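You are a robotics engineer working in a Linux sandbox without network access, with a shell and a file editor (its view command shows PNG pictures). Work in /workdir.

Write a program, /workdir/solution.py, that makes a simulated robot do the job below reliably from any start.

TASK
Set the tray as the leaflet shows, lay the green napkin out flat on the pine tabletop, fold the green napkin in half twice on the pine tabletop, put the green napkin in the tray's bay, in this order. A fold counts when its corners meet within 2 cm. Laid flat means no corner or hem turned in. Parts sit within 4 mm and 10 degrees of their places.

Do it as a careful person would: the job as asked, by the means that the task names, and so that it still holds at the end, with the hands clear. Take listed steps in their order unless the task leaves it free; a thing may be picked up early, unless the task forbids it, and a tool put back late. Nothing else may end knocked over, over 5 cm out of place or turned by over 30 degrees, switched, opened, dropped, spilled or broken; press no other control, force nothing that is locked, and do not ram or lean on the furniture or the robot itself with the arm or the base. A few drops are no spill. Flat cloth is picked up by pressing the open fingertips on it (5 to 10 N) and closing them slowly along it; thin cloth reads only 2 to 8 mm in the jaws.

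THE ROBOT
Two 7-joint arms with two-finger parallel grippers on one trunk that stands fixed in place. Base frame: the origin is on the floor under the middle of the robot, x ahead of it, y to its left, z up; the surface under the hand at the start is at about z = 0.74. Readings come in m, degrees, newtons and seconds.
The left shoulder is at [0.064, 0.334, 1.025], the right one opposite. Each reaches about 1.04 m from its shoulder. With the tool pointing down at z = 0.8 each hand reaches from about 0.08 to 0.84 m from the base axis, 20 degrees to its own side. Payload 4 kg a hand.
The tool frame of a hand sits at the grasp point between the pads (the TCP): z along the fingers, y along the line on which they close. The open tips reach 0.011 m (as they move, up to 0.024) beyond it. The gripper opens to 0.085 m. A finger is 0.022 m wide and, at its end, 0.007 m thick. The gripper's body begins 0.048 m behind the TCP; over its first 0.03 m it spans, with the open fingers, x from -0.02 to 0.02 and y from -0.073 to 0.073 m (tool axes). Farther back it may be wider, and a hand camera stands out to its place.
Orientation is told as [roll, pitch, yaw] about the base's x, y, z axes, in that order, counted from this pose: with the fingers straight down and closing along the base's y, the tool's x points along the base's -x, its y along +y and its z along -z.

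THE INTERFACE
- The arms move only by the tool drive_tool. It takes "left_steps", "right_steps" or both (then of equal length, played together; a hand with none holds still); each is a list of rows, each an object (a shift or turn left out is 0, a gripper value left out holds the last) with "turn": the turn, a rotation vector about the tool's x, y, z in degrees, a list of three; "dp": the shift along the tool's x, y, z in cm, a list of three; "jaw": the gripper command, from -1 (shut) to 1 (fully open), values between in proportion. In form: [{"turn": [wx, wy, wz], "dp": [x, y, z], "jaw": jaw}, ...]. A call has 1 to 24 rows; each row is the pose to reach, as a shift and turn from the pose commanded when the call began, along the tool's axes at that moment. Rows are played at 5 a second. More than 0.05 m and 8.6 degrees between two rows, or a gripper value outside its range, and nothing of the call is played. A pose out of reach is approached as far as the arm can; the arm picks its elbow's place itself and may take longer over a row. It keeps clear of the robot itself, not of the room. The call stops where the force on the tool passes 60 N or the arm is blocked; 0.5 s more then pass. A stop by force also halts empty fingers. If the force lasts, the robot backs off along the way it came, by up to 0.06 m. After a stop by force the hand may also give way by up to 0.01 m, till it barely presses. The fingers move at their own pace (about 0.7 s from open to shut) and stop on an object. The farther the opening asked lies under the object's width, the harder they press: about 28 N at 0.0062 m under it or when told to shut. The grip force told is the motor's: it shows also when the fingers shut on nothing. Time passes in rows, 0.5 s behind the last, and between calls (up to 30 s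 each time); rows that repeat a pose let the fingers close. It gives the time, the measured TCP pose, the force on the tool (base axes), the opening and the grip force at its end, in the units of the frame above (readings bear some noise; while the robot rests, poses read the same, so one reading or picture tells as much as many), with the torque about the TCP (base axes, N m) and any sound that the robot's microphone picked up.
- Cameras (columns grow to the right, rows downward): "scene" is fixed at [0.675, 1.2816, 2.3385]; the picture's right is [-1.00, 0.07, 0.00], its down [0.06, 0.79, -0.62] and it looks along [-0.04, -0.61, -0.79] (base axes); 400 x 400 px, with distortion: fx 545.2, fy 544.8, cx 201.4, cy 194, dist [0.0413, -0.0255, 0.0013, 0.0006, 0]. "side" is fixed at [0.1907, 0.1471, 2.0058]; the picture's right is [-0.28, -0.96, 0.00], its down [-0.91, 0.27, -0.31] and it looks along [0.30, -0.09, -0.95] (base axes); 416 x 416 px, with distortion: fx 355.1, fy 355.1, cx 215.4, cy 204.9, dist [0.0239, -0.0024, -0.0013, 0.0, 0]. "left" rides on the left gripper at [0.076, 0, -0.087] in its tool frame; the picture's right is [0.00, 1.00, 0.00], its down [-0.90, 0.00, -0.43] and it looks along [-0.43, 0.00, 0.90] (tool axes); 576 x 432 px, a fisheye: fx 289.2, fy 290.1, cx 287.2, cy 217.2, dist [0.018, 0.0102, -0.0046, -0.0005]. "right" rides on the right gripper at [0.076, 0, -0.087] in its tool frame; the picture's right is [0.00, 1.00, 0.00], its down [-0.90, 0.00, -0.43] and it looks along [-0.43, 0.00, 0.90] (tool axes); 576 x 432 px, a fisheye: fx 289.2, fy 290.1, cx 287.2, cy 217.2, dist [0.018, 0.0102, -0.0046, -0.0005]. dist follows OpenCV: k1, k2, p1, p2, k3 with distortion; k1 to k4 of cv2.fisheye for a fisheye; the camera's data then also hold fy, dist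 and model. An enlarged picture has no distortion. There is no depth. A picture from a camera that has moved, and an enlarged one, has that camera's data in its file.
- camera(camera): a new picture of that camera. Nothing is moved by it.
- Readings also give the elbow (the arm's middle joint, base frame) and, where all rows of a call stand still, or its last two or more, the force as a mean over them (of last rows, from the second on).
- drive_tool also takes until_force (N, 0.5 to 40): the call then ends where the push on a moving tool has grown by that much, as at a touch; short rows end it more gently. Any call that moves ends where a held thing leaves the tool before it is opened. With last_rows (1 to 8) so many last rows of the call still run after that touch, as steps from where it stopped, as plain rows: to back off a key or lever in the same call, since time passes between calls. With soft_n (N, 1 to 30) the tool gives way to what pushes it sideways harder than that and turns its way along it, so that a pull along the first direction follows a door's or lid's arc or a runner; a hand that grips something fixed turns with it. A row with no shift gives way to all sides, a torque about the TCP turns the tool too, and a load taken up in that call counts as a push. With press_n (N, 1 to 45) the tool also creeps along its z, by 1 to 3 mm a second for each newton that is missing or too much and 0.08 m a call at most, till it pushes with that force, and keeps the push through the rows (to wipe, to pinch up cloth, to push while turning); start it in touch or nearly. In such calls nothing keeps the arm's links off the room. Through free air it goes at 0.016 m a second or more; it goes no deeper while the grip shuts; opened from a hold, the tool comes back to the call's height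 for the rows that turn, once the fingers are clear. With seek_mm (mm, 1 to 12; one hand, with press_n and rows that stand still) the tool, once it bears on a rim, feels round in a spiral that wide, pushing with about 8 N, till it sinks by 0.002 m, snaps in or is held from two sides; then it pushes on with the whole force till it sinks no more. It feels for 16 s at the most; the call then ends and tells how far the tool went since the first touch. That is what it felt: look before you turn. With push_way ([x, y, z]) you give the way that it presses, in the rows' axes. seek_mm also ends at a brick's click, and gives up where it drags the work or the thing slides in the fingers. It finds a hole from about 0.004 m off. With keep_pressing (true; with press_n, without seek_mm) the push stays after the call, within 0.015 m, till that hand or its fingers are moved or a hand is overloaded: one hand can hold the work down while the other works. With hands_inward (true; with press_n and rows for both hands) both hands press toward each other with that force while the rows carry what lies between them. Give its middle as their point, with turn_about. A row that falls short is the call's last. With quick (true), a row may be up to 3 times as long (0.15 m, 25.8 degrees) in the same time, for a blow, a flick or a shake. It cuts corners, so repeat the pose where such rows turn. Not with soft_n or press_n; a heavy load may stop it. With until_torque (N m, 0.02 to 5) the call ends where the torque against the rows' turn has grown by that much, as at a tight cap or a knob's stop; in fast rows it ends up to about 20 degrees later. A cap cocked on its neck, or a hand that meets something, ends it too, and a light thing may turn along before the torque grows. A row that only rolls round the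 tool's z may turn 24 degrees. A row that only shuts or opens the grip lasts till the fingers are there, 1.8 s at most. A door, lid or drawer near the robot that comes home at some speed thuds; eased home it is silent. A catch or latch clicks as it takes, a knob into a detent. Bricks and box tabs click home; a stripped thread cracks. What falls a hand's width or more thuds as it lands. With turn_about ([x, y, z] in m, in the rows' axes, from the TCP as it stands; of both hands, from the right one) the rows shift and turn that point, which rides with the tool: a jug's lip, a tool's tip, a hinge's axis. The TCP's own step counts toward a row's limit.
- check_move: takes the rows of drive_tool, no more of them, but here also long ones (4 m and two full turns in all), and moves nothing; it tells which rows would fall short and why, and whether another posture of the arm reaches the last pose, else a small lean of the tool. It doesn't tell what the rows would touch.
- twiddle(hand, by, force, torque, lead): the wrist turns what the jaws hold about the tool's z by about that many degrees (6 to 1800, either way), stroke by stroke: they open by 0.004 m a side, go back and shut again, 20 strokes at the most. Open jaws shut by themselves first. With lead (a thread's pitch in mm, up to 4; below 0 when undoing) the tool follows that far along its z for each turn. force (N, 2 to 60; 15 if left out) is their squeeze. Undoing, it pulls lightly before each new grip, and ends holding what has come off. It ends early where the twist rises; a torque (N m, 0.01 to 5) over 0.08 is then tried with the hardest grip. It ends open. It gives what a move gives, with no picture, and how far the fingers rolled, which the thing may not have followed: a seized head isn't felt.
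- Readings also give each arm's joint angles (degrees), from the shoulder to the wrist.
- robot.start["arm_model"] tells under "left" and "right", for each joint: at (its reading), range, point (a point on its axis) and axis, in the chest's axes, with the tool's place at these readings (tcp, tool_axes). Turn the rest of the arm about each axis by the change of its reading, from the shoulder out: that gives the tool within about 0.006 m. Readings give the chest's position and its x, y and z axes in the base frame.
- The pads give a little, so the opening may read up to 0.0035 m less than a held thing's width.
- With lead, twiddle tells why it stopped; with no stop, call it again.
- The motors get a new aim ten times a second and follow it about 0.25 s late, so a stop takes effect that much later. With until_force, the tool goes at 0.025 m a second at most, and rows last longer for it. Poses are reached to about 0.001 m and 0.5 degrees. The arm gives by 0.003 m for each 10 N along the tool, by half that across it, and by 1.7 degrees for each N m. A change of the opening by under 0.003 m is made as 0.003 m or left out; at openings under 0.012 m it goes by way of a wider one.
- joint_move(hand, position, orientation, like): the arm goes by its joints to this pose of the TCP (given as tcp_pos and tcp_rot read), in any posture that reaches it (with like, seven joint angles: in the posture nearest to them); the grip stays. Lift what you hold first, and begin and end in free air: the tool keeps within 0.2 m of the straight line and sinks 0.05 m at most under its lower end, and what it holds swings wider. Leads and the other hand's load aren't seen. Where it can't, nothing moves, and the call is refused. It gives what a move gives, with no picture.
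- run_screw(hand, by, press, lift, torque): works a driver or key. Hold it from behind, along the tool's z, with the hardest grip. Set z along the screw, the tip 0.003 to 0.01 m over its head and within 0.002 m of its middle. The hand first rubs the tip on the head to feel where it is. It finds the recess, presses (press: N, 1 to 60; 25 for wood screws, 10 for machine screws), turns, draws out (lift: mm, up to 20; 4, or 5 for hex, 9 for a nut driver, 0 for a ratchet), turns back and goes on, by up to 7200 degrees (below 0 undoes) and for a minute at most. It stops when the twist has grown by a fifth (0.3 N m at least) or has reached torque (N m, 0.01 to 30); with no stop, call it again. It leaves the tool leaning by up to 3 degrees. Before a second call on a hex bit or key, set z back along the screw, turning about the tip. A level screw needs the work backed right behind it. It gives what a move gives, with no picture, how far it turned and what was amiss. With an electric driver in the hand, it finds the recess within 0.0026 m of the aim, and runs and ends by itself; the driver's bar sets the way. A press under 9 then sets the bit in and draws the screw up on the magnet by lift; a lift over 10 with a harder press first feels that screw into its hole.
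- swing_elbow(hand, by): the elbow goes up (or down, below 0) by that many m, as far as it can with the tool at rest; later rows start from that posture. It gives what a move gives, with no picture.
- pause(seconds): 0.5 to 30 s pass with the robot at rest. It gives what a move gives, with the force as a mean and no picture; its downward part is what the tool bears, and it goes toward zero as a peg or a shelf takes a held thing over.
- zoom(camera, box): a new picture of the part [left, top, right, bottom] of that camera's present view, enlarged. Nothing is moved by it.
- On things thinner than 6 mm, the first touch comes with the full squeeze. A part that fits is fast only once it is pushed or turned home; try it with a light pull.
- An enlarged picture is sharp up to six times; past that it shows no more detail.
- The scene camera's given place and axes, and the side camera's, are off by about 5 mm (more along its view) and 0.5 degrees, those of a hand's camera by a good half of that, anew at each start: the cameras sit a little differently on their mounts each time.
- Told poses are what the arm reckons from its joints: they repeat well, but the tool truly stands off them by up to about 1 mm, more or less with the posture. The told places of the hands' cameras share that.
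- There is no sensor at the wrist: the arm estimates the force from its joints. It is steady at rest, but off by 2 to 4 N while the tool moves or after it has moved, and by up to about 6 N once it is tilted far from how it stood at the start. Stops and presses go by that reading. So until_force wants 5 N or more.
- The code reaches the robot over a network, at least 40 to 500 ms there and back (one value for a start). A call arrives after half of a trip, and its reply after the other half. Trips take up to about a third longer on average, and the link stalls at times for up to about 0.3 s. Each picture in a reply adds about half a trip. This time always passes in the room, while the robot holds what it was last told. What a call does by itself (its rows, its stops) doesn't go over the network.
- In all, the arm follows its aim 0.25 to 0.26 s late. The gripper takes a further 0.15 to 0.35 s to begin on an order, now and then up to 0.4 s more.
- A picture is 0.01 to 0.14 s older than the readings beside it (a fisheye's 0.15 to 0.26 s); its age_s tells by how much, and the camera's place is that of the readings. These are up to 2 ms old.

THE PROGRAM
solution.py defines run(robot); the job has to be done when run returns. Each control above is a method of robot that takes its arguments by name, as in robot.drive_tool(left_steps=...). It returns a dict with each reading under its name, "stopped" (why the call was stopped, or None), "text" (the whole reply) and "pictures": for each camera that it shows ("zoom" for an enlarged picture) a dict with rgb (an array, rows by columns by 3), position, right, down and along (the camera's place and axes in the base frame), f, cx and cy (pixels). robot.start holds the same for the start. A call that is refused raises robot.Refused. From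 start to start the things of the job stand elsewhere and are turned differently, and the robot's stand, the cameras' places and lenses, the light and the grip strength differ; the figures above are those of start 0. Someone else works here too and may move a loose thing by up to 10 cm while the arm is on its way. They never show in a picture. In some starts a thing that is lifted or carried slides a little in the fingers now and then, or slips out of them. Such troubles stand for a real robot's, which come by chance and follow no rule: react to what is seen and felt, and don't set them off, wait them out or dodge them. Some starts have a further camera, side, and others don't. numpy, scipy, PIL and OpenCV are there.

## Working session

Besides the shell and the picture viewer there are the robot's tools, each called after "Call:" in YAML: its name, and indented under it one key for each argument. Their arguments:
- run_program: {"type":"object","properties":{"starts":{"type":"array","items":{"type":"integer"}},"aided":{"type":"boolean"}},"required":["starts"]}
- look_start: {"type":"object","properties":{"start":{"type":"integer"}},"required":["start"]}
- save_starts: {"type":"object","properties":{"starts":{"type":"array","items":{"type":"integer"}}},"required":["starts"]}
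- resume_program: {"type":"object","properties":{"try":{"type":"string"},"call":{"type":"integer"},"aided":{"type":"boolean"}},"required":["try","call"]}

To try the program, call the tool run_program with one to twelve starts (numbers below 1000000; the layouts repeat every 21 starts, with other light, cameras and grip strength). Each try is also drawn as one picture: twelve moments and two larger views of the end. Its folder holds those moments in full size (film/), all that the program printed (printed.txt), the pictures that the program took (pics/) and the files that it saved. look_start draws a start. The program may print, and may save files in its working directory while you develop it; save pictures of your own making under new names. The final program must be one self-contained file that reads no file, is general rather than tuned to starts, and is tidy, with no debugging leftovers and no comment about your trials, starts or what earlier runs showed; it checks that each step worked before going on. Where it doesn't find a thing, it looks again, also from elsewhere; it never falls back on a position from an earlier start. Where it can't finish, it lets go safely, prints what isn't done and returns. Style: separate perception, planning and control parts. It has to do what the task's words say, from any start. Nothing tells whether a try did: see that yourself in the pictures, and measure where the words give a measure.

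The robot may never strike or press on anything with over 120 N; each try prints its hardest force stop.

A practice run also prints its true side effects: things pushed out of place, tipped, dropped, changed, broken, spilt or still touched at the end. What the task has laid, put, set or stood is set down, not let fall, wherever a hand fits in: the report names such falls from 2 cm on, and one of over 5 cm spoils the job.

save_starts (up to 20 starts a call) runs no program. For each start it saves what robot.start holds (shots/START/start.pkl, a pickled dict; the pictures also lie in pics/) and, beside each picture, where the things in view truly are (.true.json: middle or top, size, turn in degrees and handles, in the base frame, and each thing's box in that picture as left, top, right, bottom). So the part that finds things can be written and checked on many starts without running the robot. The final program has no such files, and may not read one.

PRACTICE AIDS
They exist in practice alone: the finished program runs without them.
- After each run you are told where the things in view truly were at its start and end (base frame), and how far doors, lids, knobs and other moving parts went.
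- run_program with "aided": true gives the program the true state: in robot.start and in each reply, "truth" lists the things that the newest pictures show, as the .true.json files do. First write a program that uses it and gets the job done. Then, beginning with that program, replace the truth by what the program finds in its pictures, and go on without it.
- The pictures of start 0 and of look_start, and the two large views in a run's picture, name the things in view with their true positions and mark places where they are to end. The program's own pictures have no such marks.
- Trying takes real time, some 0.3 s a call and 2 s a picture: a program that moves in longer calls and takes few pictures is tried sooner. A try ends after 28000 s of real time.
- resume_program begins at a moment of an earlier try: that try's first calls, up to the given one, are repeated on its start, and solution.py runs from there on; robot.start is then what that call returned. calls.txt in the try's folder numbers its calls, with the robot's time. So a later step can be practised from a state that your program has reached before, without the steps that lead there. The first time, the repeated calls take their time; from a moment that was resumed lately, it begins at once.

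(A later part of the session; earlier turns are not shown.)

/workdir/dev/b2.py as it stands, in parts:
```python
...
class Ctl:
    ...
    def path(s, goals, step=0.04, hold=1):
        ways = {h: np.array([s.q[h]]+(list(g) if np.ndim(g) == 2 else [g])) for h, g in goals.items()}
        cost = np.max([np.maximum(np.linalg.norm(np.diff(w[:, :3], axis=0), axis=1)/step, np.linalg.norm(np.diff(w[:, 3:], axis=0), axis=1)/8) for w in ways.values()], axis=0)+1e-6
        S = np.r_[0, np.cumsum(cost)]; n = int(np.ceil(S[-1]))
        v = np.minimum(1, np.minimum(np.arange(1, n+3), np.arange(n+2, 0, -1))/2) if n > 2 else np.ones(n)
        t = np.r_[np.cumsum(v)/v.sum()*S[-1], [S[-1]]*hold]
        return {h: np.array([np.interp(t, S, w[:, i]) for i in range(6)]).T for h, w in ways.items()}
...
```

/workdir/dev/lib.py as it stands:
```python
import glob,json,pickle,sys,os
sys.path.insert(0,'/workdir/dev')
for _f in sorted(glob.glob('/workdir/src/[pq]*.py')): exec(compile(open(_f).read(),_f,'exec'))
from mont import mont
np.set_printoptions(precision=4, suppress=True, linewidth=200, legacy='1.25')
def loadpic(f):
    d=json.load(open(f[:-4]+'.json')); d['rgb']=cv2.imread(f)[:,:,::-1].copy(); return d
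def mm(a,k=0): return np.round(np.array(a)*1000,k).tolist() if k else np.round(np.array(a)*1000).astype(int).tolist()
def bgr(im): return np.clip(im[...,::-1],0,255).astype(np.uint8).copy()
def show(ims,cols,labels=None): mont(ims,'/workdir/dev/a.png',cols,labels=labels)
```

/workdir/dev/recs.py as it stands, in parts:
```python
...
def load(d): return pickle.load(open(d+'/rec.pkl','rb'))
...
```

```bash
cd /workdir && cat dev/b2.py dev/c2.py dev/c3.py dev/m.py; cat dev/mont.py dev/recs.py
```

```text
import numpy as np, cv2, pickle, os
from scipy.spatial.transform import Rotation as Rot
np.set_printoptions(precision=4, suppress=True, linewidth=200, legacy='1.25')
DOWN = np.diag([1., -1., -1.])
CAM = np.array([0.076, 0, -0.087])
SH = {'left': np.array([0.064, 0.334, 1.025]), 'right': np.array([0.064, -0.334, 1.025])}
LOG = open('log.txt', 'a')
def log(*a): print(*a, file=LOG, flush=True)
def rpy(r): return Rot.from_euler('xyz', r, degrees=True).as_matrix() @ np.diag([-1., 1., -1.])
def unit(a): return np.array([np.cos(np.radians(a)), np.sin(np.radians(a)), 0])
def ori(a):
    """a = heading of the camera's side, lean of the wrist toward x and y"""
    return (Rot.from_rotvec([-a[2], a[1], 0], degrees=True)*Rot.from_euler('z', a[0], degrees=True)).as_matrix() @ DOWN
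def unori(R, near):
    w = -R[:, 2]; h = np.hypot(w[0], w[1]); lean = w[:2]/max(h, 1e-9)*np.degrees(np.arctan2(h, w[2]))
    x = Rot.from_rotvec([lean[1], -lean[0], 0], degrees=True).apply(R[:, 0]); y = np.degrees(np.arctan2(x[1], x[0]))
    return np.r_[near+(y-near+180) % 360-180, lean]
def P(p, head=0, lean=(0, 0)): return np.r_[p, head, lean[:2]].astype(float)
def tipz(gap): return np.interp(gap, [0, 0.02, 0.035, 0.05, 0.07, 0.085], [0.0245, 0.024, 0.0228, 0.0207, 0.016, 0.011])
def tip(p, head, lean=(0, 0), gap=0):
    q = P(p, head, lean); R = ori(q[3:]); q[:3] -= R[:, 2]*tipz(gap); q[2] += 0.009*abs(R[2, 0])+0.005*abs(R[2, 1]); return q
def reach(h, q): return np.linalg.norm(q[:3]-0.3095*ori(q[3:])[:, 2]-SH[h])
def jawof(gap): return float(np.clip(gap/0.085*2-1, -1, 1))
def dz(z): return np.array([0, 0, z, 0, 0, 0])
class Ctl:
    def __init__(s, robot):
        s.r = robot; s.last = robot.start; s.q = {h: P([0, 0, 0]) for h in SH}
        s.sync('left'); s.sync('right')
    def meas(s, h): return np.r_[s.last[h+'_tcp_pos'], unori(rpy(s.last[h+'_tcp_rot']), s.q[h][3])]
    def sync(s, h): s.q[h] = s.meas(h)
    def home(s, hands=('left', 'right')):
        for h in hands:
            s.last = s.r.joint_move(hand=h, position=[0.47, SH[h][1]*0.9, 1.03], orientation=[0, 0, 180], like=[0, 20, 0, 85, 0, 75, 0])
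            s.q[h][3] = 0; s.sync(h)
    def play(s, paths, jaws=None, **kw):
        n = len(next(iter(paths.values()))); s.ok = True
        for a in range(0, n, 24):
            args = {}
            for h, path in paths.items():
                rows = []; R = ori(s.q[h][3:])
                for k, q in enumerate(path[a:a+24]):
                    row = dict(dp=list(100*R.T@(q[:3]-s.q[h][:3])), turn=list(Rot.from_matrix(R.T@ori(q[3:])).as_rotvec(degrees=True)))
                    if jaws is not None: row['jaw'] = jawof(jaws if np.isscalar(jaws) else jaws[a+k])
                    rows.append(row)
                args[h+'_steps'] = rows
            s.last = s.r.drive_tool(**args, **kw)
            for h, path in paths.items():
                s.q[h] = path[a:a+24][-1].copy(); m = s.meas(h); bad = np.linalg.norm((m-s.q[h])[:3]) > 0.010
                if s.last['stopped'] or kw.get('press_n') or bad:
                    if not kw and 'held thing' not in (s.last['stopped'] or '') and np.linalg.norm((m-s.q[h])[:3]) > 0.015: log('short', h, s.q[h].round(3), m.round(3), round(reach(h, m), 3), (s.last['stopped'] or '')[:160], s.last[h+'_joint angles']); s.ok = False
                    s.sync(h)
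                elif a+24 >= n: s.q[h] += 0.5*(m-s.q[h])
            if not s.ok: raise RuntimeError('short')
            if s.last["stopped"]: break
        return s.last
    def path(s, goals, step=0.04, hold=1):
        ways = {h: np.array([s.q[h]]+(list(g) if np.ndim(g) == 2 else [g])) for h, g in goals.items()}
        cost = np.max([np.maximum(np.linalg.norm(np.diff(w[:, :3], axis=0), axis=1)/step, np.linalg.norm(np.diff(w[:, 3:], axis=0), axis=1)/8) for w in ways.values()], axis=0)+1e-6
        S = np.r_[0, np.cumsum(cost)]; n = int(np.ceil(S[-1]))
        v = np.minimum(1, np.minimum(np.arange(1, n+3), np.arange(n+2, 0, -1))/2) if n > 2 else np.ones(n)
        t = np.r_[np.cumsum(v)/v.sum()*S[-1], [S[-1]]*hold]
        return {h: np.array([np.interp(t, S, w[:, i]) for i in range(6)]).T for h, w in ways.items()}
    def moves(s, goals, gap=None, step=0.04, hold=0, **kw):
        if isinstance(goals, list): goals = {h: [g[h] for g in goals] for h in goals[0]}
        s.play(s.path(goals, step, hold), gap, **kw)
        if 'held thing' in (s.last['stopped'] or '') and all(s.last[h+'_finger_gap'] > 0.02 for h in goals):
            s.play(s.path({h: g[-1] if np.ndim(g) == 2 else g for h, g in goals.items()}, step, hold), gap, **kw)
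        return s.last
    def move(s, h, q, **kw): return s.moves({h: q}, **kw)
    def up(s, hands, z, **kw): return s.moves({h: s.q[h]+dz(z) for h in hands}, **kw)
    def state(s, tag=''):
        r = s.last
        log(tag, 't', r['time'], *[f"{h[0]}: z {r[h+'_tcp_pos'][2]} F {r[h+'_force'][2]} gap {r[h+'_finger_gap']}" for h in SH], (r['stopped'] or '')[:50])
    def zoom(s, cam, Pt, half_m):
        if cam in SH:
            R = rpy(s.last[cam+'_tcp_rot']); pos = np.array(s.last[cam+'_tcp_pos']) + R@CAM
            ax = R @ np.array([[0, 1, 0], [-0.9026, 0, -0.4304], [-0.4304, 0, 0.9026]]).T
        else:
            pic = s.r.start['pictures'][cam] if cam in s.r.start.get('pictures', {}) else None
            if pic is None: s.pic0 = pic = getattr(s, 'pic0', None) or s.r.camera(camera=cam)['pictures'][cam]
            pos = pic['position']; ax = np.c_[pic['right'], pic['down'], pic['along']]
        x, y, z = (np.array(Pt)-pos) @ ax; d = np.linalg.norm([x, y, z])
        if cam in SH:
            k = 289*np.arctan2(np.hypot(x, y), z)/np.hypot(x, y); u, v, f, W, H = 287+k*x, 217+k*y, 289, 576, 432
        else: f = pic['f']; u, v = pic['cx']+f*x/z, pic['cy']+f*y/z; H, W = pic['rgb'].shape[:2]
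        hw = min(f*half_m/d, H/2); u = np.clip(u, hw, W-hw); v = np.clip(v, hw, H-hw)
        return s.r.zoom(camera=cam, box=[u-hw, v-hw, u+hw, v+hw])
def thing(r, name):
    for o in r.get('truth', []):
        if o['name'] == name: return o
def startno():
    import re
    m = re.search(r'start(\d+)', os.getcwd()); return int(m.group(1)) if m else -1
def mm(a): return np.round(np.array(a)*1000).astype(int).tolist()
def shot(c, Pt, half, tag, cam='scene'):
    n = thing(c.zoom(cam, Pt, half), 'green napkin'); log(tag, n and (mm(n['own_corners']), n['top_z'], n['lies_open']))
    return n and np.array(n['own_corners'])
def run(robot):
    import traceback
    try: main(robot)
    except Exception: log(traceback.format_exc()[-90:].strip().split('\n')[-1])
TZ = 0.741
def pair(mid, a, half, z, tilts, gap=0, roll=0, inward=False):
    """a: direction from right hand to left; tilts lean the wrists outward; roll leans both toward direction a+90"""
    m = np.r_[mid[:2], z]; u = unit(a); v = unit(a+90)*roll
    return {'left': tip(m+u*half, a, u*tilts[0]+v, gap), 'right': tip(m-u*half, a if inward else a-180, -u*tilts[1]+v, gap)}
def lifted(G, z): return {h: q+dz(z) for h, q in G.items()}
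def touch(c, G, gap): c.moves([lifted(G, 0.05), lifted(G, 0.002)], gap=gap)
def pinch(c, G, gap, press=8, step=0.0032):
    touch(c, G, gap)
    js = [gap]*3+list(np.arange(gap-step, 0.008, -step))+[0]*4
    for k in range(5):
        c.play({h: [c.q[h]]*len(js[:24]) for h in G}, js[:24], press_n=press)
        if c.last['stopped']:
            now = max(c.last[h+'_finger_gap'] for h in G); js = [j for j in js if j < now-0.002] or [0]*3
        else: js = js[24:]
        if not js: break
def gaps(c): return [(c.last[h+'_finger_gap'], c.last[h+'_grasp_force']) for h in SH]
def laypath(f, start, u, H, S, z0, zend):
    return [f(start+u*S*k, zend+(z0+H-zend)*(1-k**1.25)) for k in np.linspace(0, 1, 9)]
def frame(C):
    good = [i for i in range(4) if abs(C[i][2]-0.741) < 0.004]
    M = np.array([[-1, 1], [-1, -1], [1, -1], [1, 1]])*0.176
    a = (M[good, 0]+1j*M[good, 1]); b = C[good, 0]+1j*C[good, 1]
    r = np.vdot(a-a.mean(), b-b.mean()); r /= abs(r); m = b.mean()-r*a.mean()
    return np.array([m.real, m.imag, 0.741]), np.degrees(np.angle(r))+90
def release(c, G, u, gap=0.03):
    c.moves({h: c.q[h] for h in G}, gap=gap); c.moves({h: [c.q[h]+np.r_[u*0.015+[0, 0, 0.02], 0, 0, 0], c.q[h]+np.r_[u*0.02+[0, 0, 0.12], 0, 0, 0]] for h in G}, step=0.03)
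def corners(robot): return np.array(thing(robot.camera(camera='scene'), 'green napkin')['own_corners'])
def spread(C): return mm(max(np.linalg.norm(a-b) for a in C for b in C))
def ang(d): return np.degrees(np.arctan2(d[1], d[0]))
def grab(c, G, g, tag, press=10):
    pinch(c, G, g, press, 0.006); gs = [[x[0] for x in gaps(c)]]
    for j in range(5):
        wide = [h for h in G if c.last[h+'_finger_gap'] > 0.0048]
        if not wide: break
        if j == 0: c.play({h: [c.q[h]]*3 for h in wide}, 0)
        elif j % 2: c.play({h: [c.q[h]+dz(0.006)]*4+[c.q[h]]*3 for h in wide}, [0, 0.018, 0.018, 0, 0, 0, 0])
        else: c.play({h: [c.q[h]]*6 for h in wide}, [0.024]*2+[0]*4)
        gs.append([x[0] for x in gaps(c)])
    c.up(G, 0.02, step=0.007); gs.append([x[0] for x in gaps(c)]); log(tag, mm(np.array(gs)*10))
def trayc(r):
    o = thing(r, 'guest tray')
    return np.array(o['centre']) if o else np.array(thing(r, "tray's bay").get('top', thing(r, "tray's bay").get('centre')))+[0.061, 0, 0.005]
def rolls(c): return [round(float(np.degrees(np.arcsin(rpy(c.last[h+'_tcp_rot'])[2, 1]))), 1) for h in SH]
def drag(c, G, ways, g=0.06, press=6):
    c.moves([lifted(G, 0.05), lifted(G, 0.002)], gap=g)
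    c.play({h: [c.q[h]]*3 for h in G}, press_n=press)
    for E in ways:
        for h in E: E[h][2] = c.q[h][2]
    c.moves(ways, step=0.018, press_n=press); c.up(G, 0.05)
def facepose(h, p, beta=60, tau=52, gap=0):
    s = 1 if h == 'left' else -1; lam = 180-s*beta; a = np.r_[lam-s*90-(360 if s < 0 else 0)*(lam-s*90 > 180), unit(lam)[:2]*tau]
    return np.r_[np.array(p)-ori(a)[:, 2]*tipz(gap), a]
def overpose(h, p, k, beta, tau, te, far):
    """k = 0: as grasped, 1: turned over"""
    s = 1 if h == 'left' else -1
    a = facepose(h, p, beta, tau)[3:]*(1-k)+np.array([s*90, far, s*te])*k
    return np.r_[np.array(p)-ori(a)[:, 2]*tipz(0), a]
def joints(c): return [np.round(c.last[h+'_joint angles']).astype(int).tolist() for h in SH]
def shut(c, hands):
    for k in range(4):
        c.play({h: [c.q[h]]*(3 if k == 0 else 1) for h in hands}, 0)
        if not c.last['stopped'] and all(c.last[h+'_grasp_force'] > 18 for h in hands): break
def facegrab(c, pts, beta, tau, g=0.04):
    f = lambda back, up, t=tau: {h: facepose(h, pts[h]+[-back, 0, up], beta, t, gap=0.02) for h in pts}
    c.moves([f(-0.10, 0.12, tau*0.8), f(0.02, 0.05), f(0.032, 0)], gap=g, hold=1)
    c.moves(f(0, 0), step=0.012, hold=1)
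    shut(c, pts); log('grab', gaps(c))
def facerelease(c, hands, g=0.018):
    c.play({h: [c.q[h]]*4 for h in hands}, g)
    u = {h: -ori(c.q[h][3:])[:, 2] for h in hands}
    c.moves({h: c.q[h]+np.r_[u[h]*0.036, 0, 0, 0] for h in hands}, step=0.012)
    c.moves({h: c.q[h]+[-0.03*(c.q[h][0] > 0.5), 0, 0.08, 0, 0, 0] for h in hands}, hold=1)
def slide(c, p, ways, head=90, g=0.075):
    G = {'left': tip(np.r_[p[:2], TZ+0.002], head, gap=g)}
    c.moves(lifted(G, 0.10), gap=g)
    drag(c, G, [{'left': tip(np.r_[w[:2], TZ], head+a, gap=g)} for w, a in ways], g)

REC = []
def rec(c, cam, tag, Pt=None, half=0.05):
    r = c.r.camera(camera=cam) if Pt is None else c.zoom(cam, Pt, half)
    pic = r['pictures'][cam if Pt is None else 'zoom']; n = thing(r, 'green napkin')
    REC.append((tag, cam, pic, n and np.array(n['own_corners']), {k: v for k, v in c.last.items() if k not in ('pictures', 'truth')}))
    pickle.dump(REC, open('rec.pkl', 'wb'))
    return np.array(n['own_corners']) if n else corners(c.r)
def view(c, x, y, z, tag, other=None):
    g = {'left': P([x, y, z], 0)}
    if other is not None: g['right'] = other
    c.moves(g, gap=0.085, hold=1); return rec(c, 'left', tag)
def reset(c, h, q):
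    d = q[:3]-0.31*ori(q[3:])[:, 2]-SH[h]; az = ang(d); sg = 1 if h == 'right' else -1
    R = ori(q[3:])@np.diag([-1., 1., -1.])
    c.last = c.r.joint_move(hand=h, position=list(q[:3]), orientation=list(Rot.from_matrix(R).as_euler('xyz', degrees=True)), like=[az*sg, 35, 0, 75, 0, 70, (q[3]-az)*sg])
    c.q[h][3] = q[3]; c.sync(h); log('reset', h, round(az), q[3], joints(c))
def fold(c, xe, second, C, held, low, te, far, zrel, beta, spr, tau=50, inb=0.02, g=0.04):
    robot = c.r; O = np.array([xe, 0.33, TZ]); log('edge', mm(C-O))
    if second:
        k0 = C[held].mean(0); pts = {'left': np.array([xe-0.012, k0[1]-inb, 0.740]), 'right': np.array([xe-0.012, k0[1]-0.145, 0.743])}
    else: pts = {'left': np.array([xe-0.012, C[0][1]-inb, 0.740]), 'right': np.array([xe-0.012, C[1][1]+inb, 0.740])}
    K = {'left': k0} if second else {'left': C[0], 'right': C[1]}
    off = {h: (pts[h]-K[h])*[-1, 1, 0] for h in K}
    facegrab(c, pts, beta, tau, g)
    Z = {'left': 0, 'right': 0}; ym = (pts['left'][1]+pts['right'][1])/2; hs = (pts['left'][1]-pts['right'][1])/2+(0.001 if second else spr)
    def f(x, z, k, d=Z): return {h: overpose(h, np.array([x, ym+(hs if h == 'left' else -hs), z])+d[h], k, beta, tau, te, far) for h in pts}
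    c.moves([{h: c.q[h]+[0.002, 0, 0.025, 0, 0, 0] for h in SH}, f(xe+0.0, TZ+0.10, 0.4), f(xe+0.01, TZ+0.19, 0.7), f(xe+0.03, TZ+0.18, 0.85), f(xe+0.07, TZ+0.13, 1), f(xe+0.14, TZ+0.075, 1), f(xe+0.17, TZ+0.045, 1)], step=0.02, hold=1)
    for h in SH: C = rec(c, h, 'near%d' % (1+second))
    log('near', mm(C-O), [c.last[h+'_force'][1] for h in SH])
    now = {h: np.array([xe+0.17, ym+(hs if h == 'left' else -hs), 0]) for h in SH}
    if second:
        e = (C[low].mean(0)+off['left']-now['left'])*[1, 1, 0]-[0.014, -0.005, 0]; d = {'left': e, 'right': e}
    else:
        e = {'left': C[3]+off['left']-now['left'], 'right': C[2]+off['right']-now['right']}
        dx = (e['left'][0]+e['right'][0])/2-0.013; D = (e['left'][0]-e['right'][0])/2; tw = (D-(e['left'][1]+e['right'][1])/2-0.004)/2
        d = {'left': np.array([dx+0.9*tw-0.001, -tw-0.002, 0]), 'right': np.array([dx-0.9*tw+0.001, -tw-0.002, 0])}
    c.moves(f(xe+0.17, zrel, 1, d), step=0.01, hold=1)
    for h in SH: E = rec(c, h, 'down%d' % (1+second))
    facerelease(c, SH)
    for h in SH: D = rec(c, h, 'free%d' % (1+second))
    pred = {h: now[h]+d[h]-off[h] for h in off}
    if second: log('down', mm(E[held]-pred['left']-[0, 0, zrel]), 'free', mm(D-O), 'shift', mm(D[held]-pred['left'])[0][:2], mm(D[held]-pred['left'])[1][:2], 'low', mm((D-C)[low][:, :2]), 'ERR2', spread(D))
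    else: log('down', mm(E[0]-pred['left']-[0, 0, zrel]), mm(E[1]-pred['right']-[0, 0, zrel]), 'shift', mm(D[0]-pred['left'])[:2], mm(D[1]-pred['right'])[:2], 'low', mm((D-C)[low][:, :2]), 'ERR1', mm(D[3]-D[0]), mm(D[2]-D[1]))
    return D
def main(robot):
    c = Ctl(robot); v = startno(); var = v//21
    C = np.array(thing(robot.start, 'green napkin')['own_corners']); t = trayc(robot.start); xe = t[0]-0.215; ov = 0.03
    te = 37; beta = 56 if xe < 0.3 else 50; spr = 0.003
    ov, inb, tau, g = [(0.022, 0.02, 50, 0.04), (0.022, 0.036, 50, 0.05), (0.026, 0.036, 57, 0.055), (0.03, 0.038, 50, 0.065)][var % 4]
    log('start', v, 'xe', round(xe, 2), ov, inb, tau, g); c.home(); yc = max(0.35 if xe < 0.35 else 0.3, t[1]+0.39); O = np.array([xe, 0.33, TZ])
    t0 = (5, 20 if xe < 0.4 else 33); pr = lambda x, y, a: pair([x, y], a, 0.12, TZ, t0, 0.06)
    park = P([xe+0.14, -0.10, 0.95], -60, (0, -15))
    for k in range(3):
        m, a = frame(C)
        C = view(c, m[0], m[1], 1.10, 'flat%d' % k, park)
        if k and abs(a-90) < 3 and abs(m[1]-yc) < 0.015: break
        G = pr(m[0], m[1], a); c.moves(lifted(G, 0.10), gap=0.06)
        drag(c, G, [pr(max(m[0], xe+0.2), m[1]+np.clip(yc-m[1], -0.02, 0.06), a), pr(xe+0.2, yc, 90)])
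        C = corners(robot)
    a = ang(C[0]-C[1]); m = (C[0]+C[1])/2+unit(a-90)*0.13; G = pr(m[0], m[1], a); c.moves(lifted(G, 0.10), gap=0.06)
    drag(c, G, [pr(xe+0.13-ov, yc, 90)])
    c.moves({'left': P([xe+0.06, yc+0.17, 0.90], 45), 'right': P([xe+0.06, yc-0.19, 0.90], -45, (0, -15))}, gap=0.085, hold=1)
    for h in SH: C = rec(c, h, 'edge1')
    C = fold(c, xe, False, C, [0, 1], [3, 2], te, 0, 0.753, beta, spr, tau, inb, g); ov = max(ov, 0.025)
    C = view(c, xe+0.15, yc, 1.0, 'fold1', park)
    A, B = (C[0]+C[3])/2, (C[1]+C[2])/2; a = ang(A-B); m = (A+B)/2-unit(a-90)*0.08; y2 = np.interp(xe, [0.28, 0.43], [0.42, 0.35]); ym = max(y2-0.08, t[1]+0.325)
    slide(c, m, [(np.array([xe+0.16, ym]), 0), (np.array([xe+0.20, ym]), 30), (np.array([xe+0.21, ym+0.01]), 60), (np.array([xe+0.21, ym+0.025]), 180-a), (np.array([xe+0.2, y2]), 180-a)], a-180)
    C = view(c, xe+0.19, y2, 1.08, 'twist1'); log('twisted', mm(C-O))
    A, B = (C[0]+C[3])/2, (C[1]+C[2])/2; a = ang(B-A); m = A+unit(a)*0.11+unit(a-90)*0.08
    slide(c, m, [(m, -a), (np.array([xe-ov+0.11, m[1]]), -a)], 0)
    C = view(c, xe+0.08, y2+0.03, 0.95, 'edge2')
    reset(c, 'right', park)
    C = fold(c, xe, True, C, [0, 3], [1, 2], te, 0, 0.757, beta, spr, tau, inb, g)
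    C = view(c, xe+0.13, y2, 0.98, 'fold2', park)
    o = C.mean(0); m = o+[-0.078, -0.078, 0]; tw = 90
    slide(c, m, [(np.array([xe+0.14, y2]), 0), (np.array([xe+0.14, y2]), tw), (np.array([xe-ov+0.078, y2]), tw)], -tw/2)
    C = view(c, xe+0.08, y2, 0.95, 'edge3'); o = C.mean(0); log('edge3', tw, mm(C-O), spread(C))
    if abs(o[0]-xe+ov) > 0.012: return
    reset(c, 'right', park)
    if tw == 90: pts = {'left': np.array([xe-0.012, o[1]-inb, 0.741]), 'right': np.array([xe-0.012, o[1]-inb-0.10, 0.746])}
    else: pts = {'right': np.array([xe-0.012, o[1]+0.02, 0.741]), 'left': np.array([xe-0.012, o[1]+0.13, 0.746])}
    bay = t-[0.061, 0, 0]
    facegrab(c, pts, beta, tau, g+0.01); ym = (pts['left'][1]+pts['right'][1])/2
    def f(x, y, z, k=1, far=0): return {h: overpose(h, np.array([x, y+(0.05 if h == 'left' else -0.05), z]), k, beta, tau, 35, far) for h in pts}
    x1 = bay[0]-0.043; x0 = bay[0]+0.075
    c.moves([{h: c.q[h]+[0.002, 0, 0.025, 0, 0, 0] for h in SH}, f(xe+0.04, ym, 0.86, 0.5), f(xe+0.15, ym-0.02, 0.95), f(xe+0.17, bay[1]+0.05, 0.95), f(x0, bay[1], 0.95), f(x0, bay[1], 0.915)], step=0.025, hold=3)
    C = corners(robot); log('hang3', spread(C), gaps(c), joints(c))
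    c.moves([f(x0+(x1-x0)*k, bay[1], 0.766+(0.905-0.766)*(1-k**1.25), 1, 0) for k in np.linspace(0, 1, 9)], step=0.016, hold=1)
    facerelease(c, SH, 0.022); c.moves({'right': P([xe+0.12, t[1]-0.15, 1.0], -90), 'left': P([xe+0.12, 0.3, 1.0], 90)}); c.moves({'right': P(np.r_[bay[:2], 1.0], 0, (0, 0))}, gap=0.085)
    C = rec(c, 'right', 'bay'); log('END', mm(C-bay), spread(C), thing(robot.camera(camera='scene'), 'green napkin')['top_z'])
import sys, cv2, numpy as np, os
def mont(paths, out, cols, scale=1.0, labels=None):
    ims=[]
    for i,p in enumerate(paths):
        im=cv2.imread(p) if isinstance(p,str) else p
        if im is None: im=np.zeros((400,400,3),np.uint8)
        im=cv2.resize(im,None,fx=scale,fy=scale,interpolation=cv2.INTER_CUBIC if scale>1 else cv2.INTER_AREA)
        cv2.putText(im,str(labels[i] if labels else i),(5,20),0,0.6,(0,255,255),2)
        ims.append(im)
    h=max(i.shape[0] for i in ims); w=max(i.shape[1] for i in ims)
    rows=(len(ims)+cols-1)//cols
    o=np.zeros((rows*h,cols*w,3),np.uint8)
    for k,im in enumerate(ims):
        o[k//cols*h:k//cols*h+im.shape[0],k%cols*w:k%cols*w+im.shape[1]]=im
    cv2.imwrite(out,o)
import pickle,sys,glob,cv2,numpy as np
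sys.path.insert(0,'/workdir/dev')
from mont import mont
def load(d): return pickle.load(open(d+'/rec.pkl','rb'))
if __name__=='__main__':
    # recs.py dirglob tags(comma; tag[:cam]) cols size
    ims=[];lab=[]
    for d in sorted(sum([glob.glob('/workdir/runs/'+g) for g in sys.argv[1].split(',')],[])):
        R=load(d)
        for t in sys.argv[2].split(','):
            for tag,cam,pic,C,st in R:
                if t in (tag,tag+':'+cam[0]):
                    im=pic['rgb'][:,:,::-1]; s=int(sys.argv[4])/im.shape[1]
                    ims.append(cv2.resize(im,None,fx=s,fy=s,interpolation=cv2.INTER_AREA if s<1 else cv2.INTER_CUBIC)); lab.append(d.split('start')[-1]+' '+tag+' '+cam[0])
    mont(ims,'/workdir/dev/a.png',int(sys.argv[3]),labels=lab)
```

```bash
cd /workdir; ls runs | tail -30; du -sh runs
```

```text
025_start12
025_start23
025_start29
025_start31
025_start35
025_start42
025_start50
025_start54
025_start63
025_start77
026_start10
026_start14
026_start2
026_start23
026_start33
026_start35
026_start42
026_start44
026_start52
026_start63
026_start65
026_start75
027_start0
027_start11
027_start12
027_start13
027_start16
027_start2
027_start5
027_start8
1.5G	runs
```

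```bash
cd /workdir && cat >> dev/lib.py <<'EOF'
def recs(d):
    out=[]
    with open('/workdir/runs/'+d+'/rec.pk','rb') as f:
        while True:
            try: r=pickle.load(f)
            except Exception: break
            r['pic']['rgb']=cv2.imdecode(r['pic']['rgb'],1); out.append(r)
    return out
def rs(im,w): return cv2.resize(im,None,fx=w/im.shape[1],fy=w/im.shape[1],interpolation=cv2.INTER_AREA if w<im.shape[1] else cv2.INTER_CUBIC)
EOF
cat > dev/v.py <<'EOF'
import sys; sys.path.insert(0,'/workdir/dev')
from lib import *
# v.py runs(comma globs) tagprefixes(comma) cols size
ims=[];lab=[]
for d in sum([sorted(glob.glob('/workdir/runs/'+g)) for g in sys.argv[1].split(',')],[]):
    d=os.path.basename(d)
    for i,r in enumerate(recs(d)):
        if any((t.isdigit() and int(t)==i) or (not t.isdigit() and r['tag'].startswith(t)) for t in sys.argv[2].split(',')):
            ims.append(rs(bgr(r['pic']['rgb']),int(sys.argv[4]))); lab.append(d.split('start')[-1]+' %d '%i+r['tag'])
show(ims,int(sys.argv[3]),lab)
EOF
python3 dev/v.py 027_start0 over,parts,cal,final 3 560
```

```text
(no output)
```

View /workdir/dev/a.png

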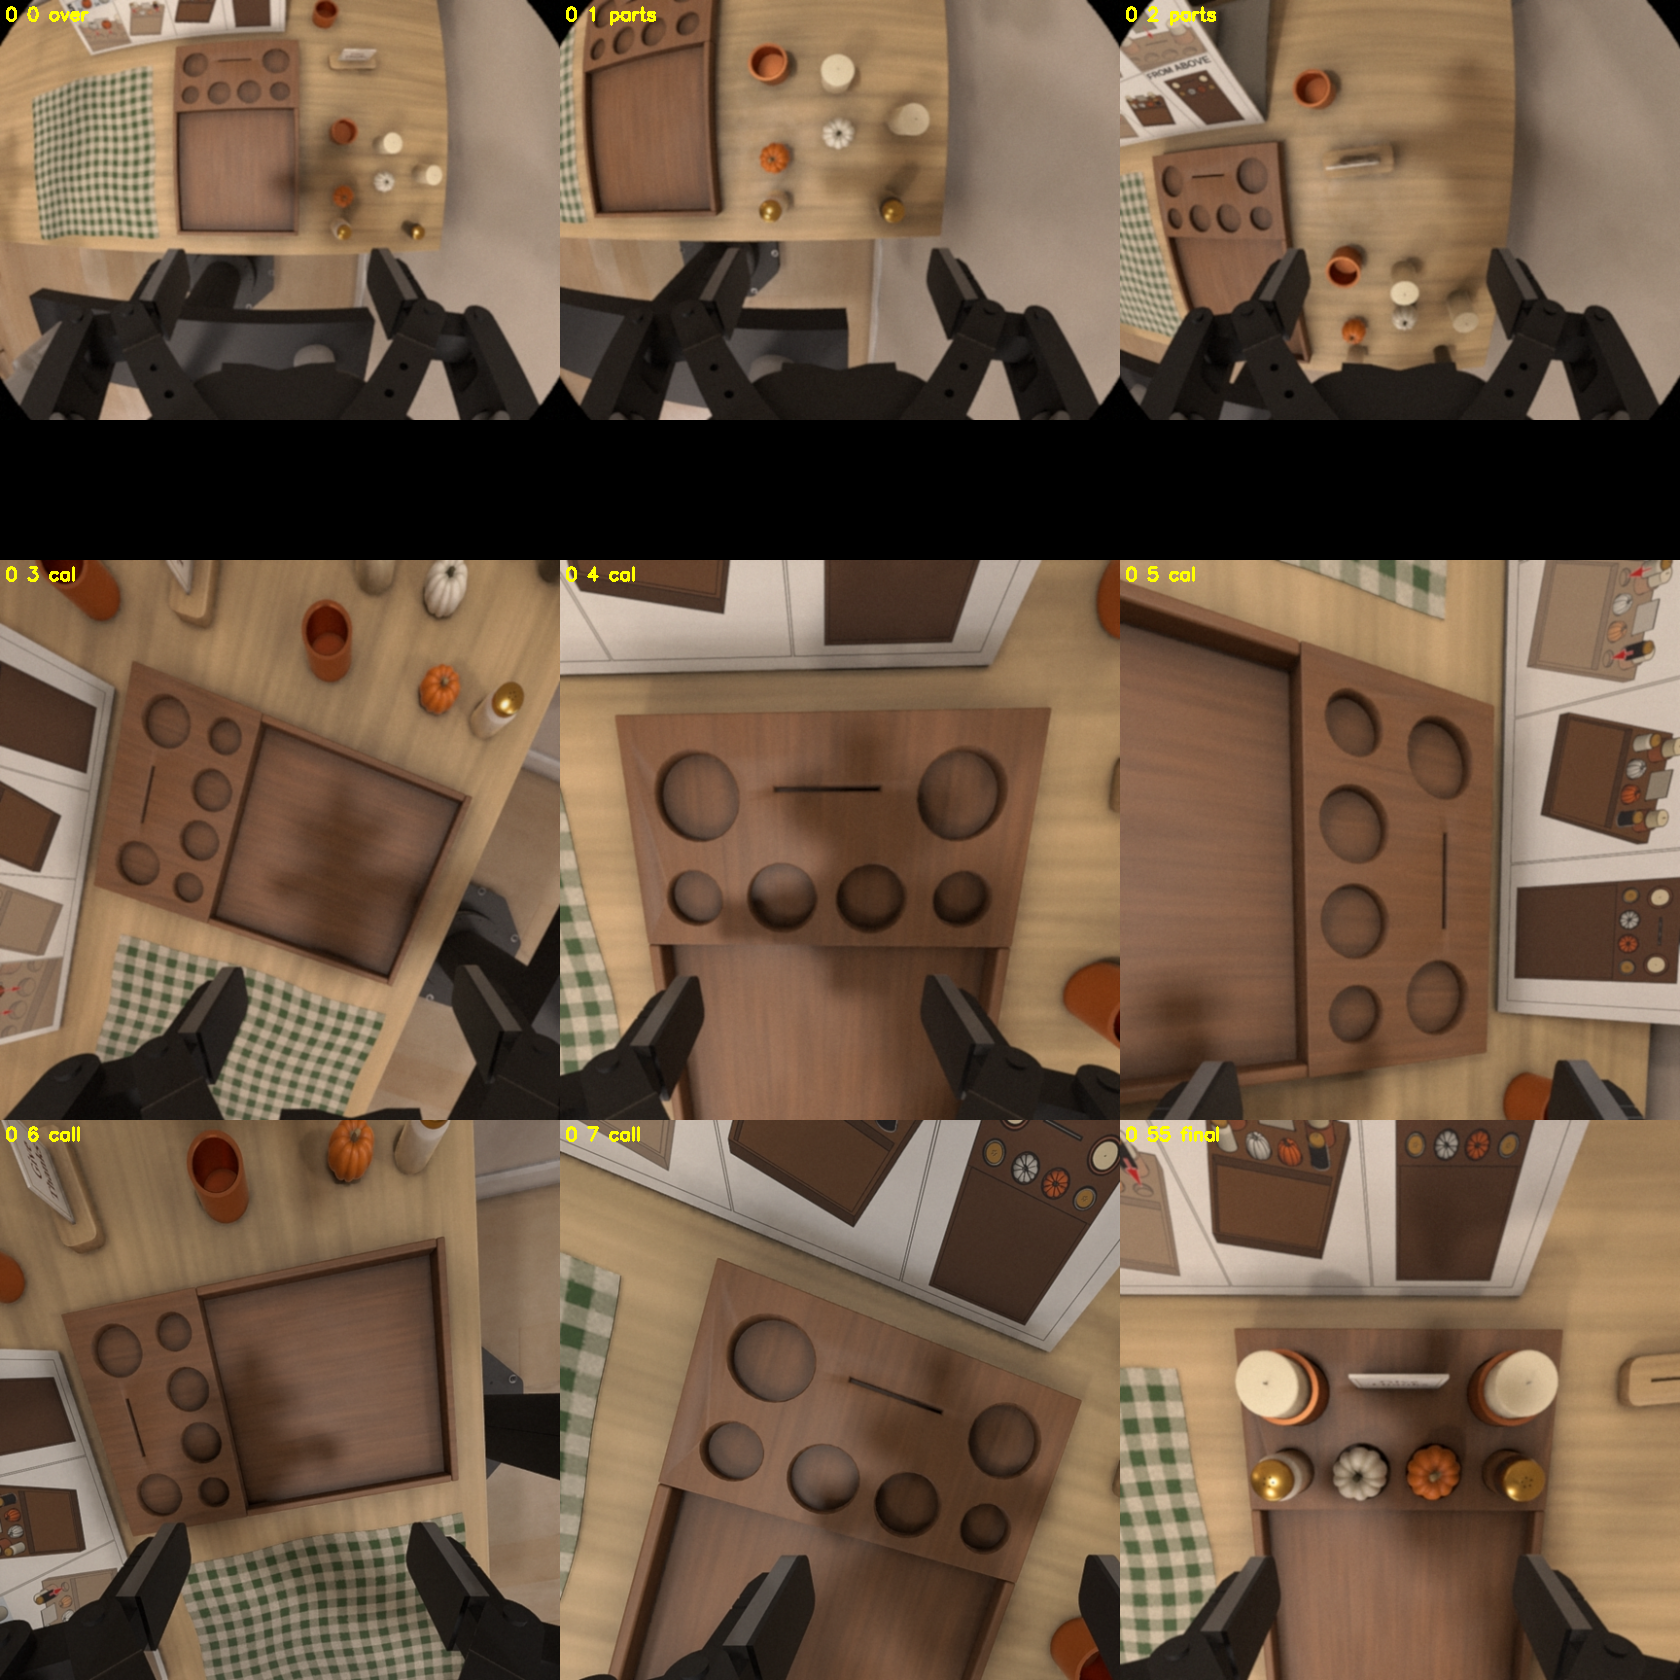

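```bash
cd /workdir && python3 dev/v.py 027_start2 look,pre,held,aim,set 10 200
```

```text
(no output)
```

View /workdir/dev/a.png

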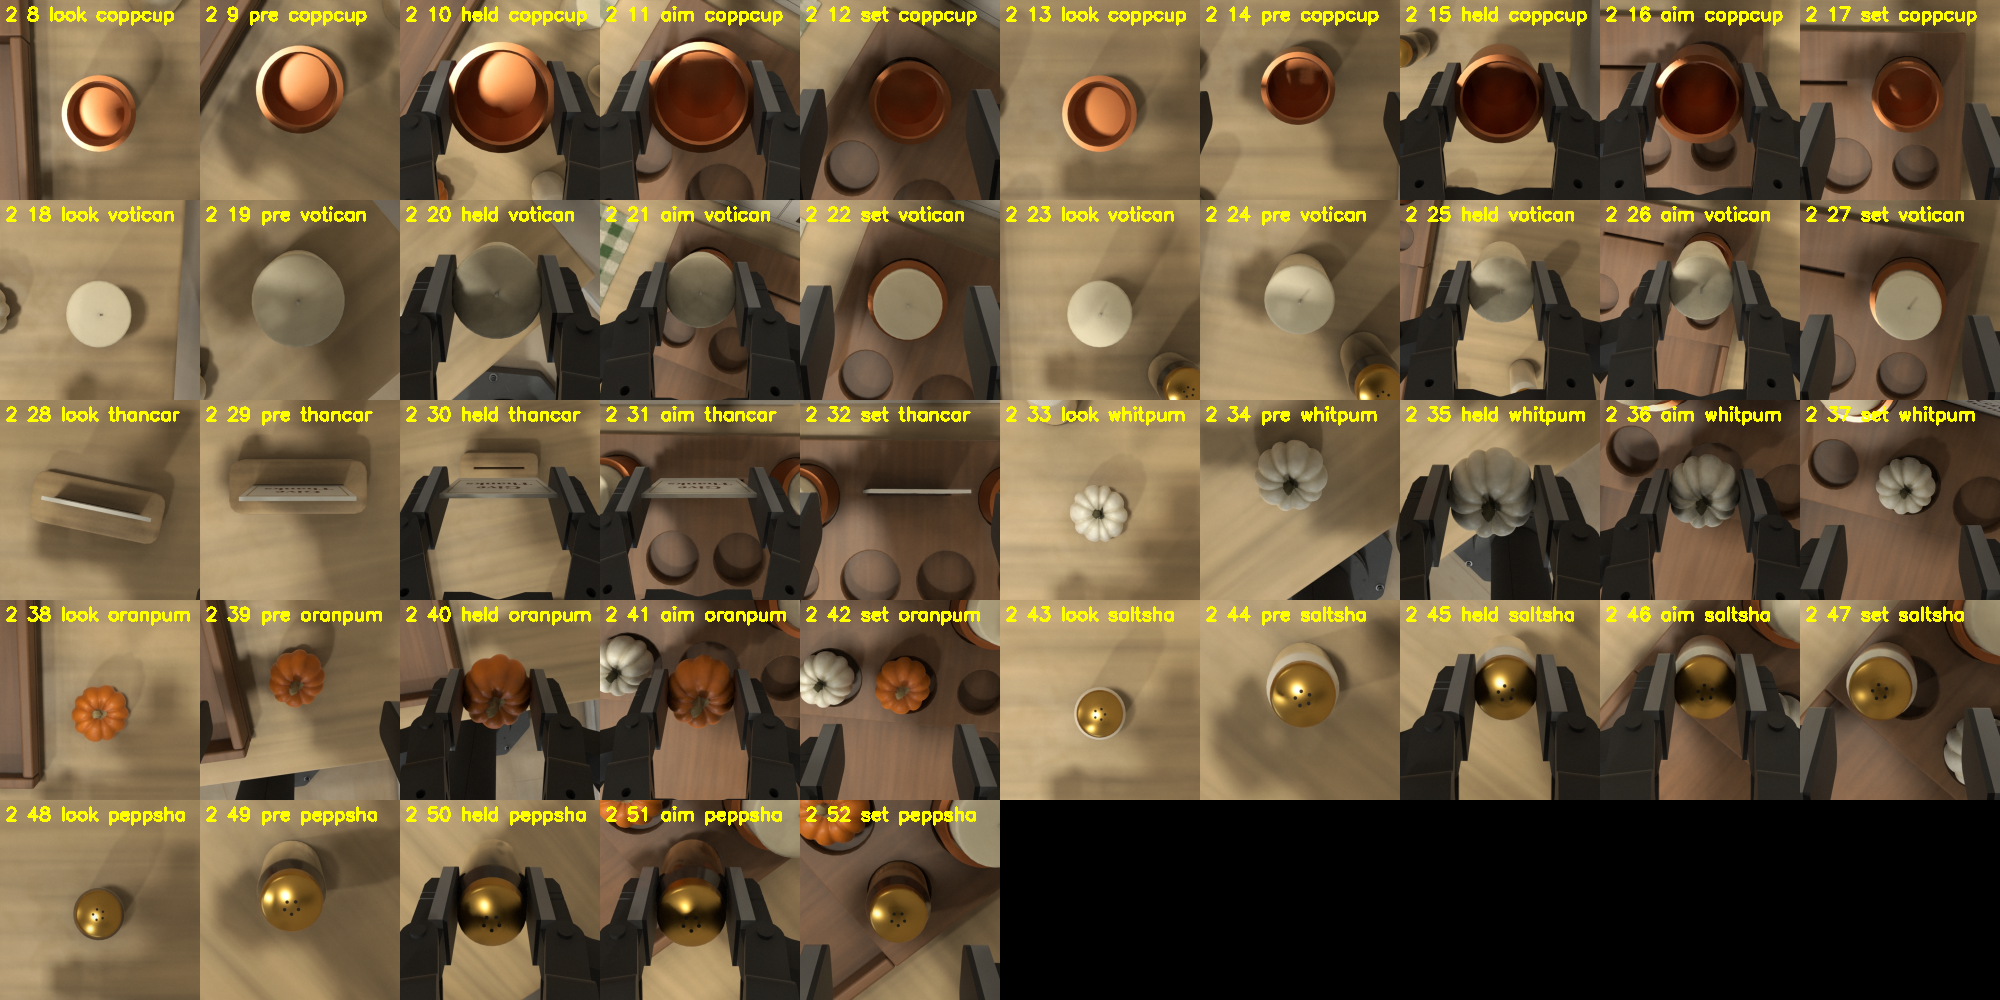

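```bash
cd /workdir && python3 dev/v.py '027_start*' over,parts 6 340
```

```text
(no output)
```

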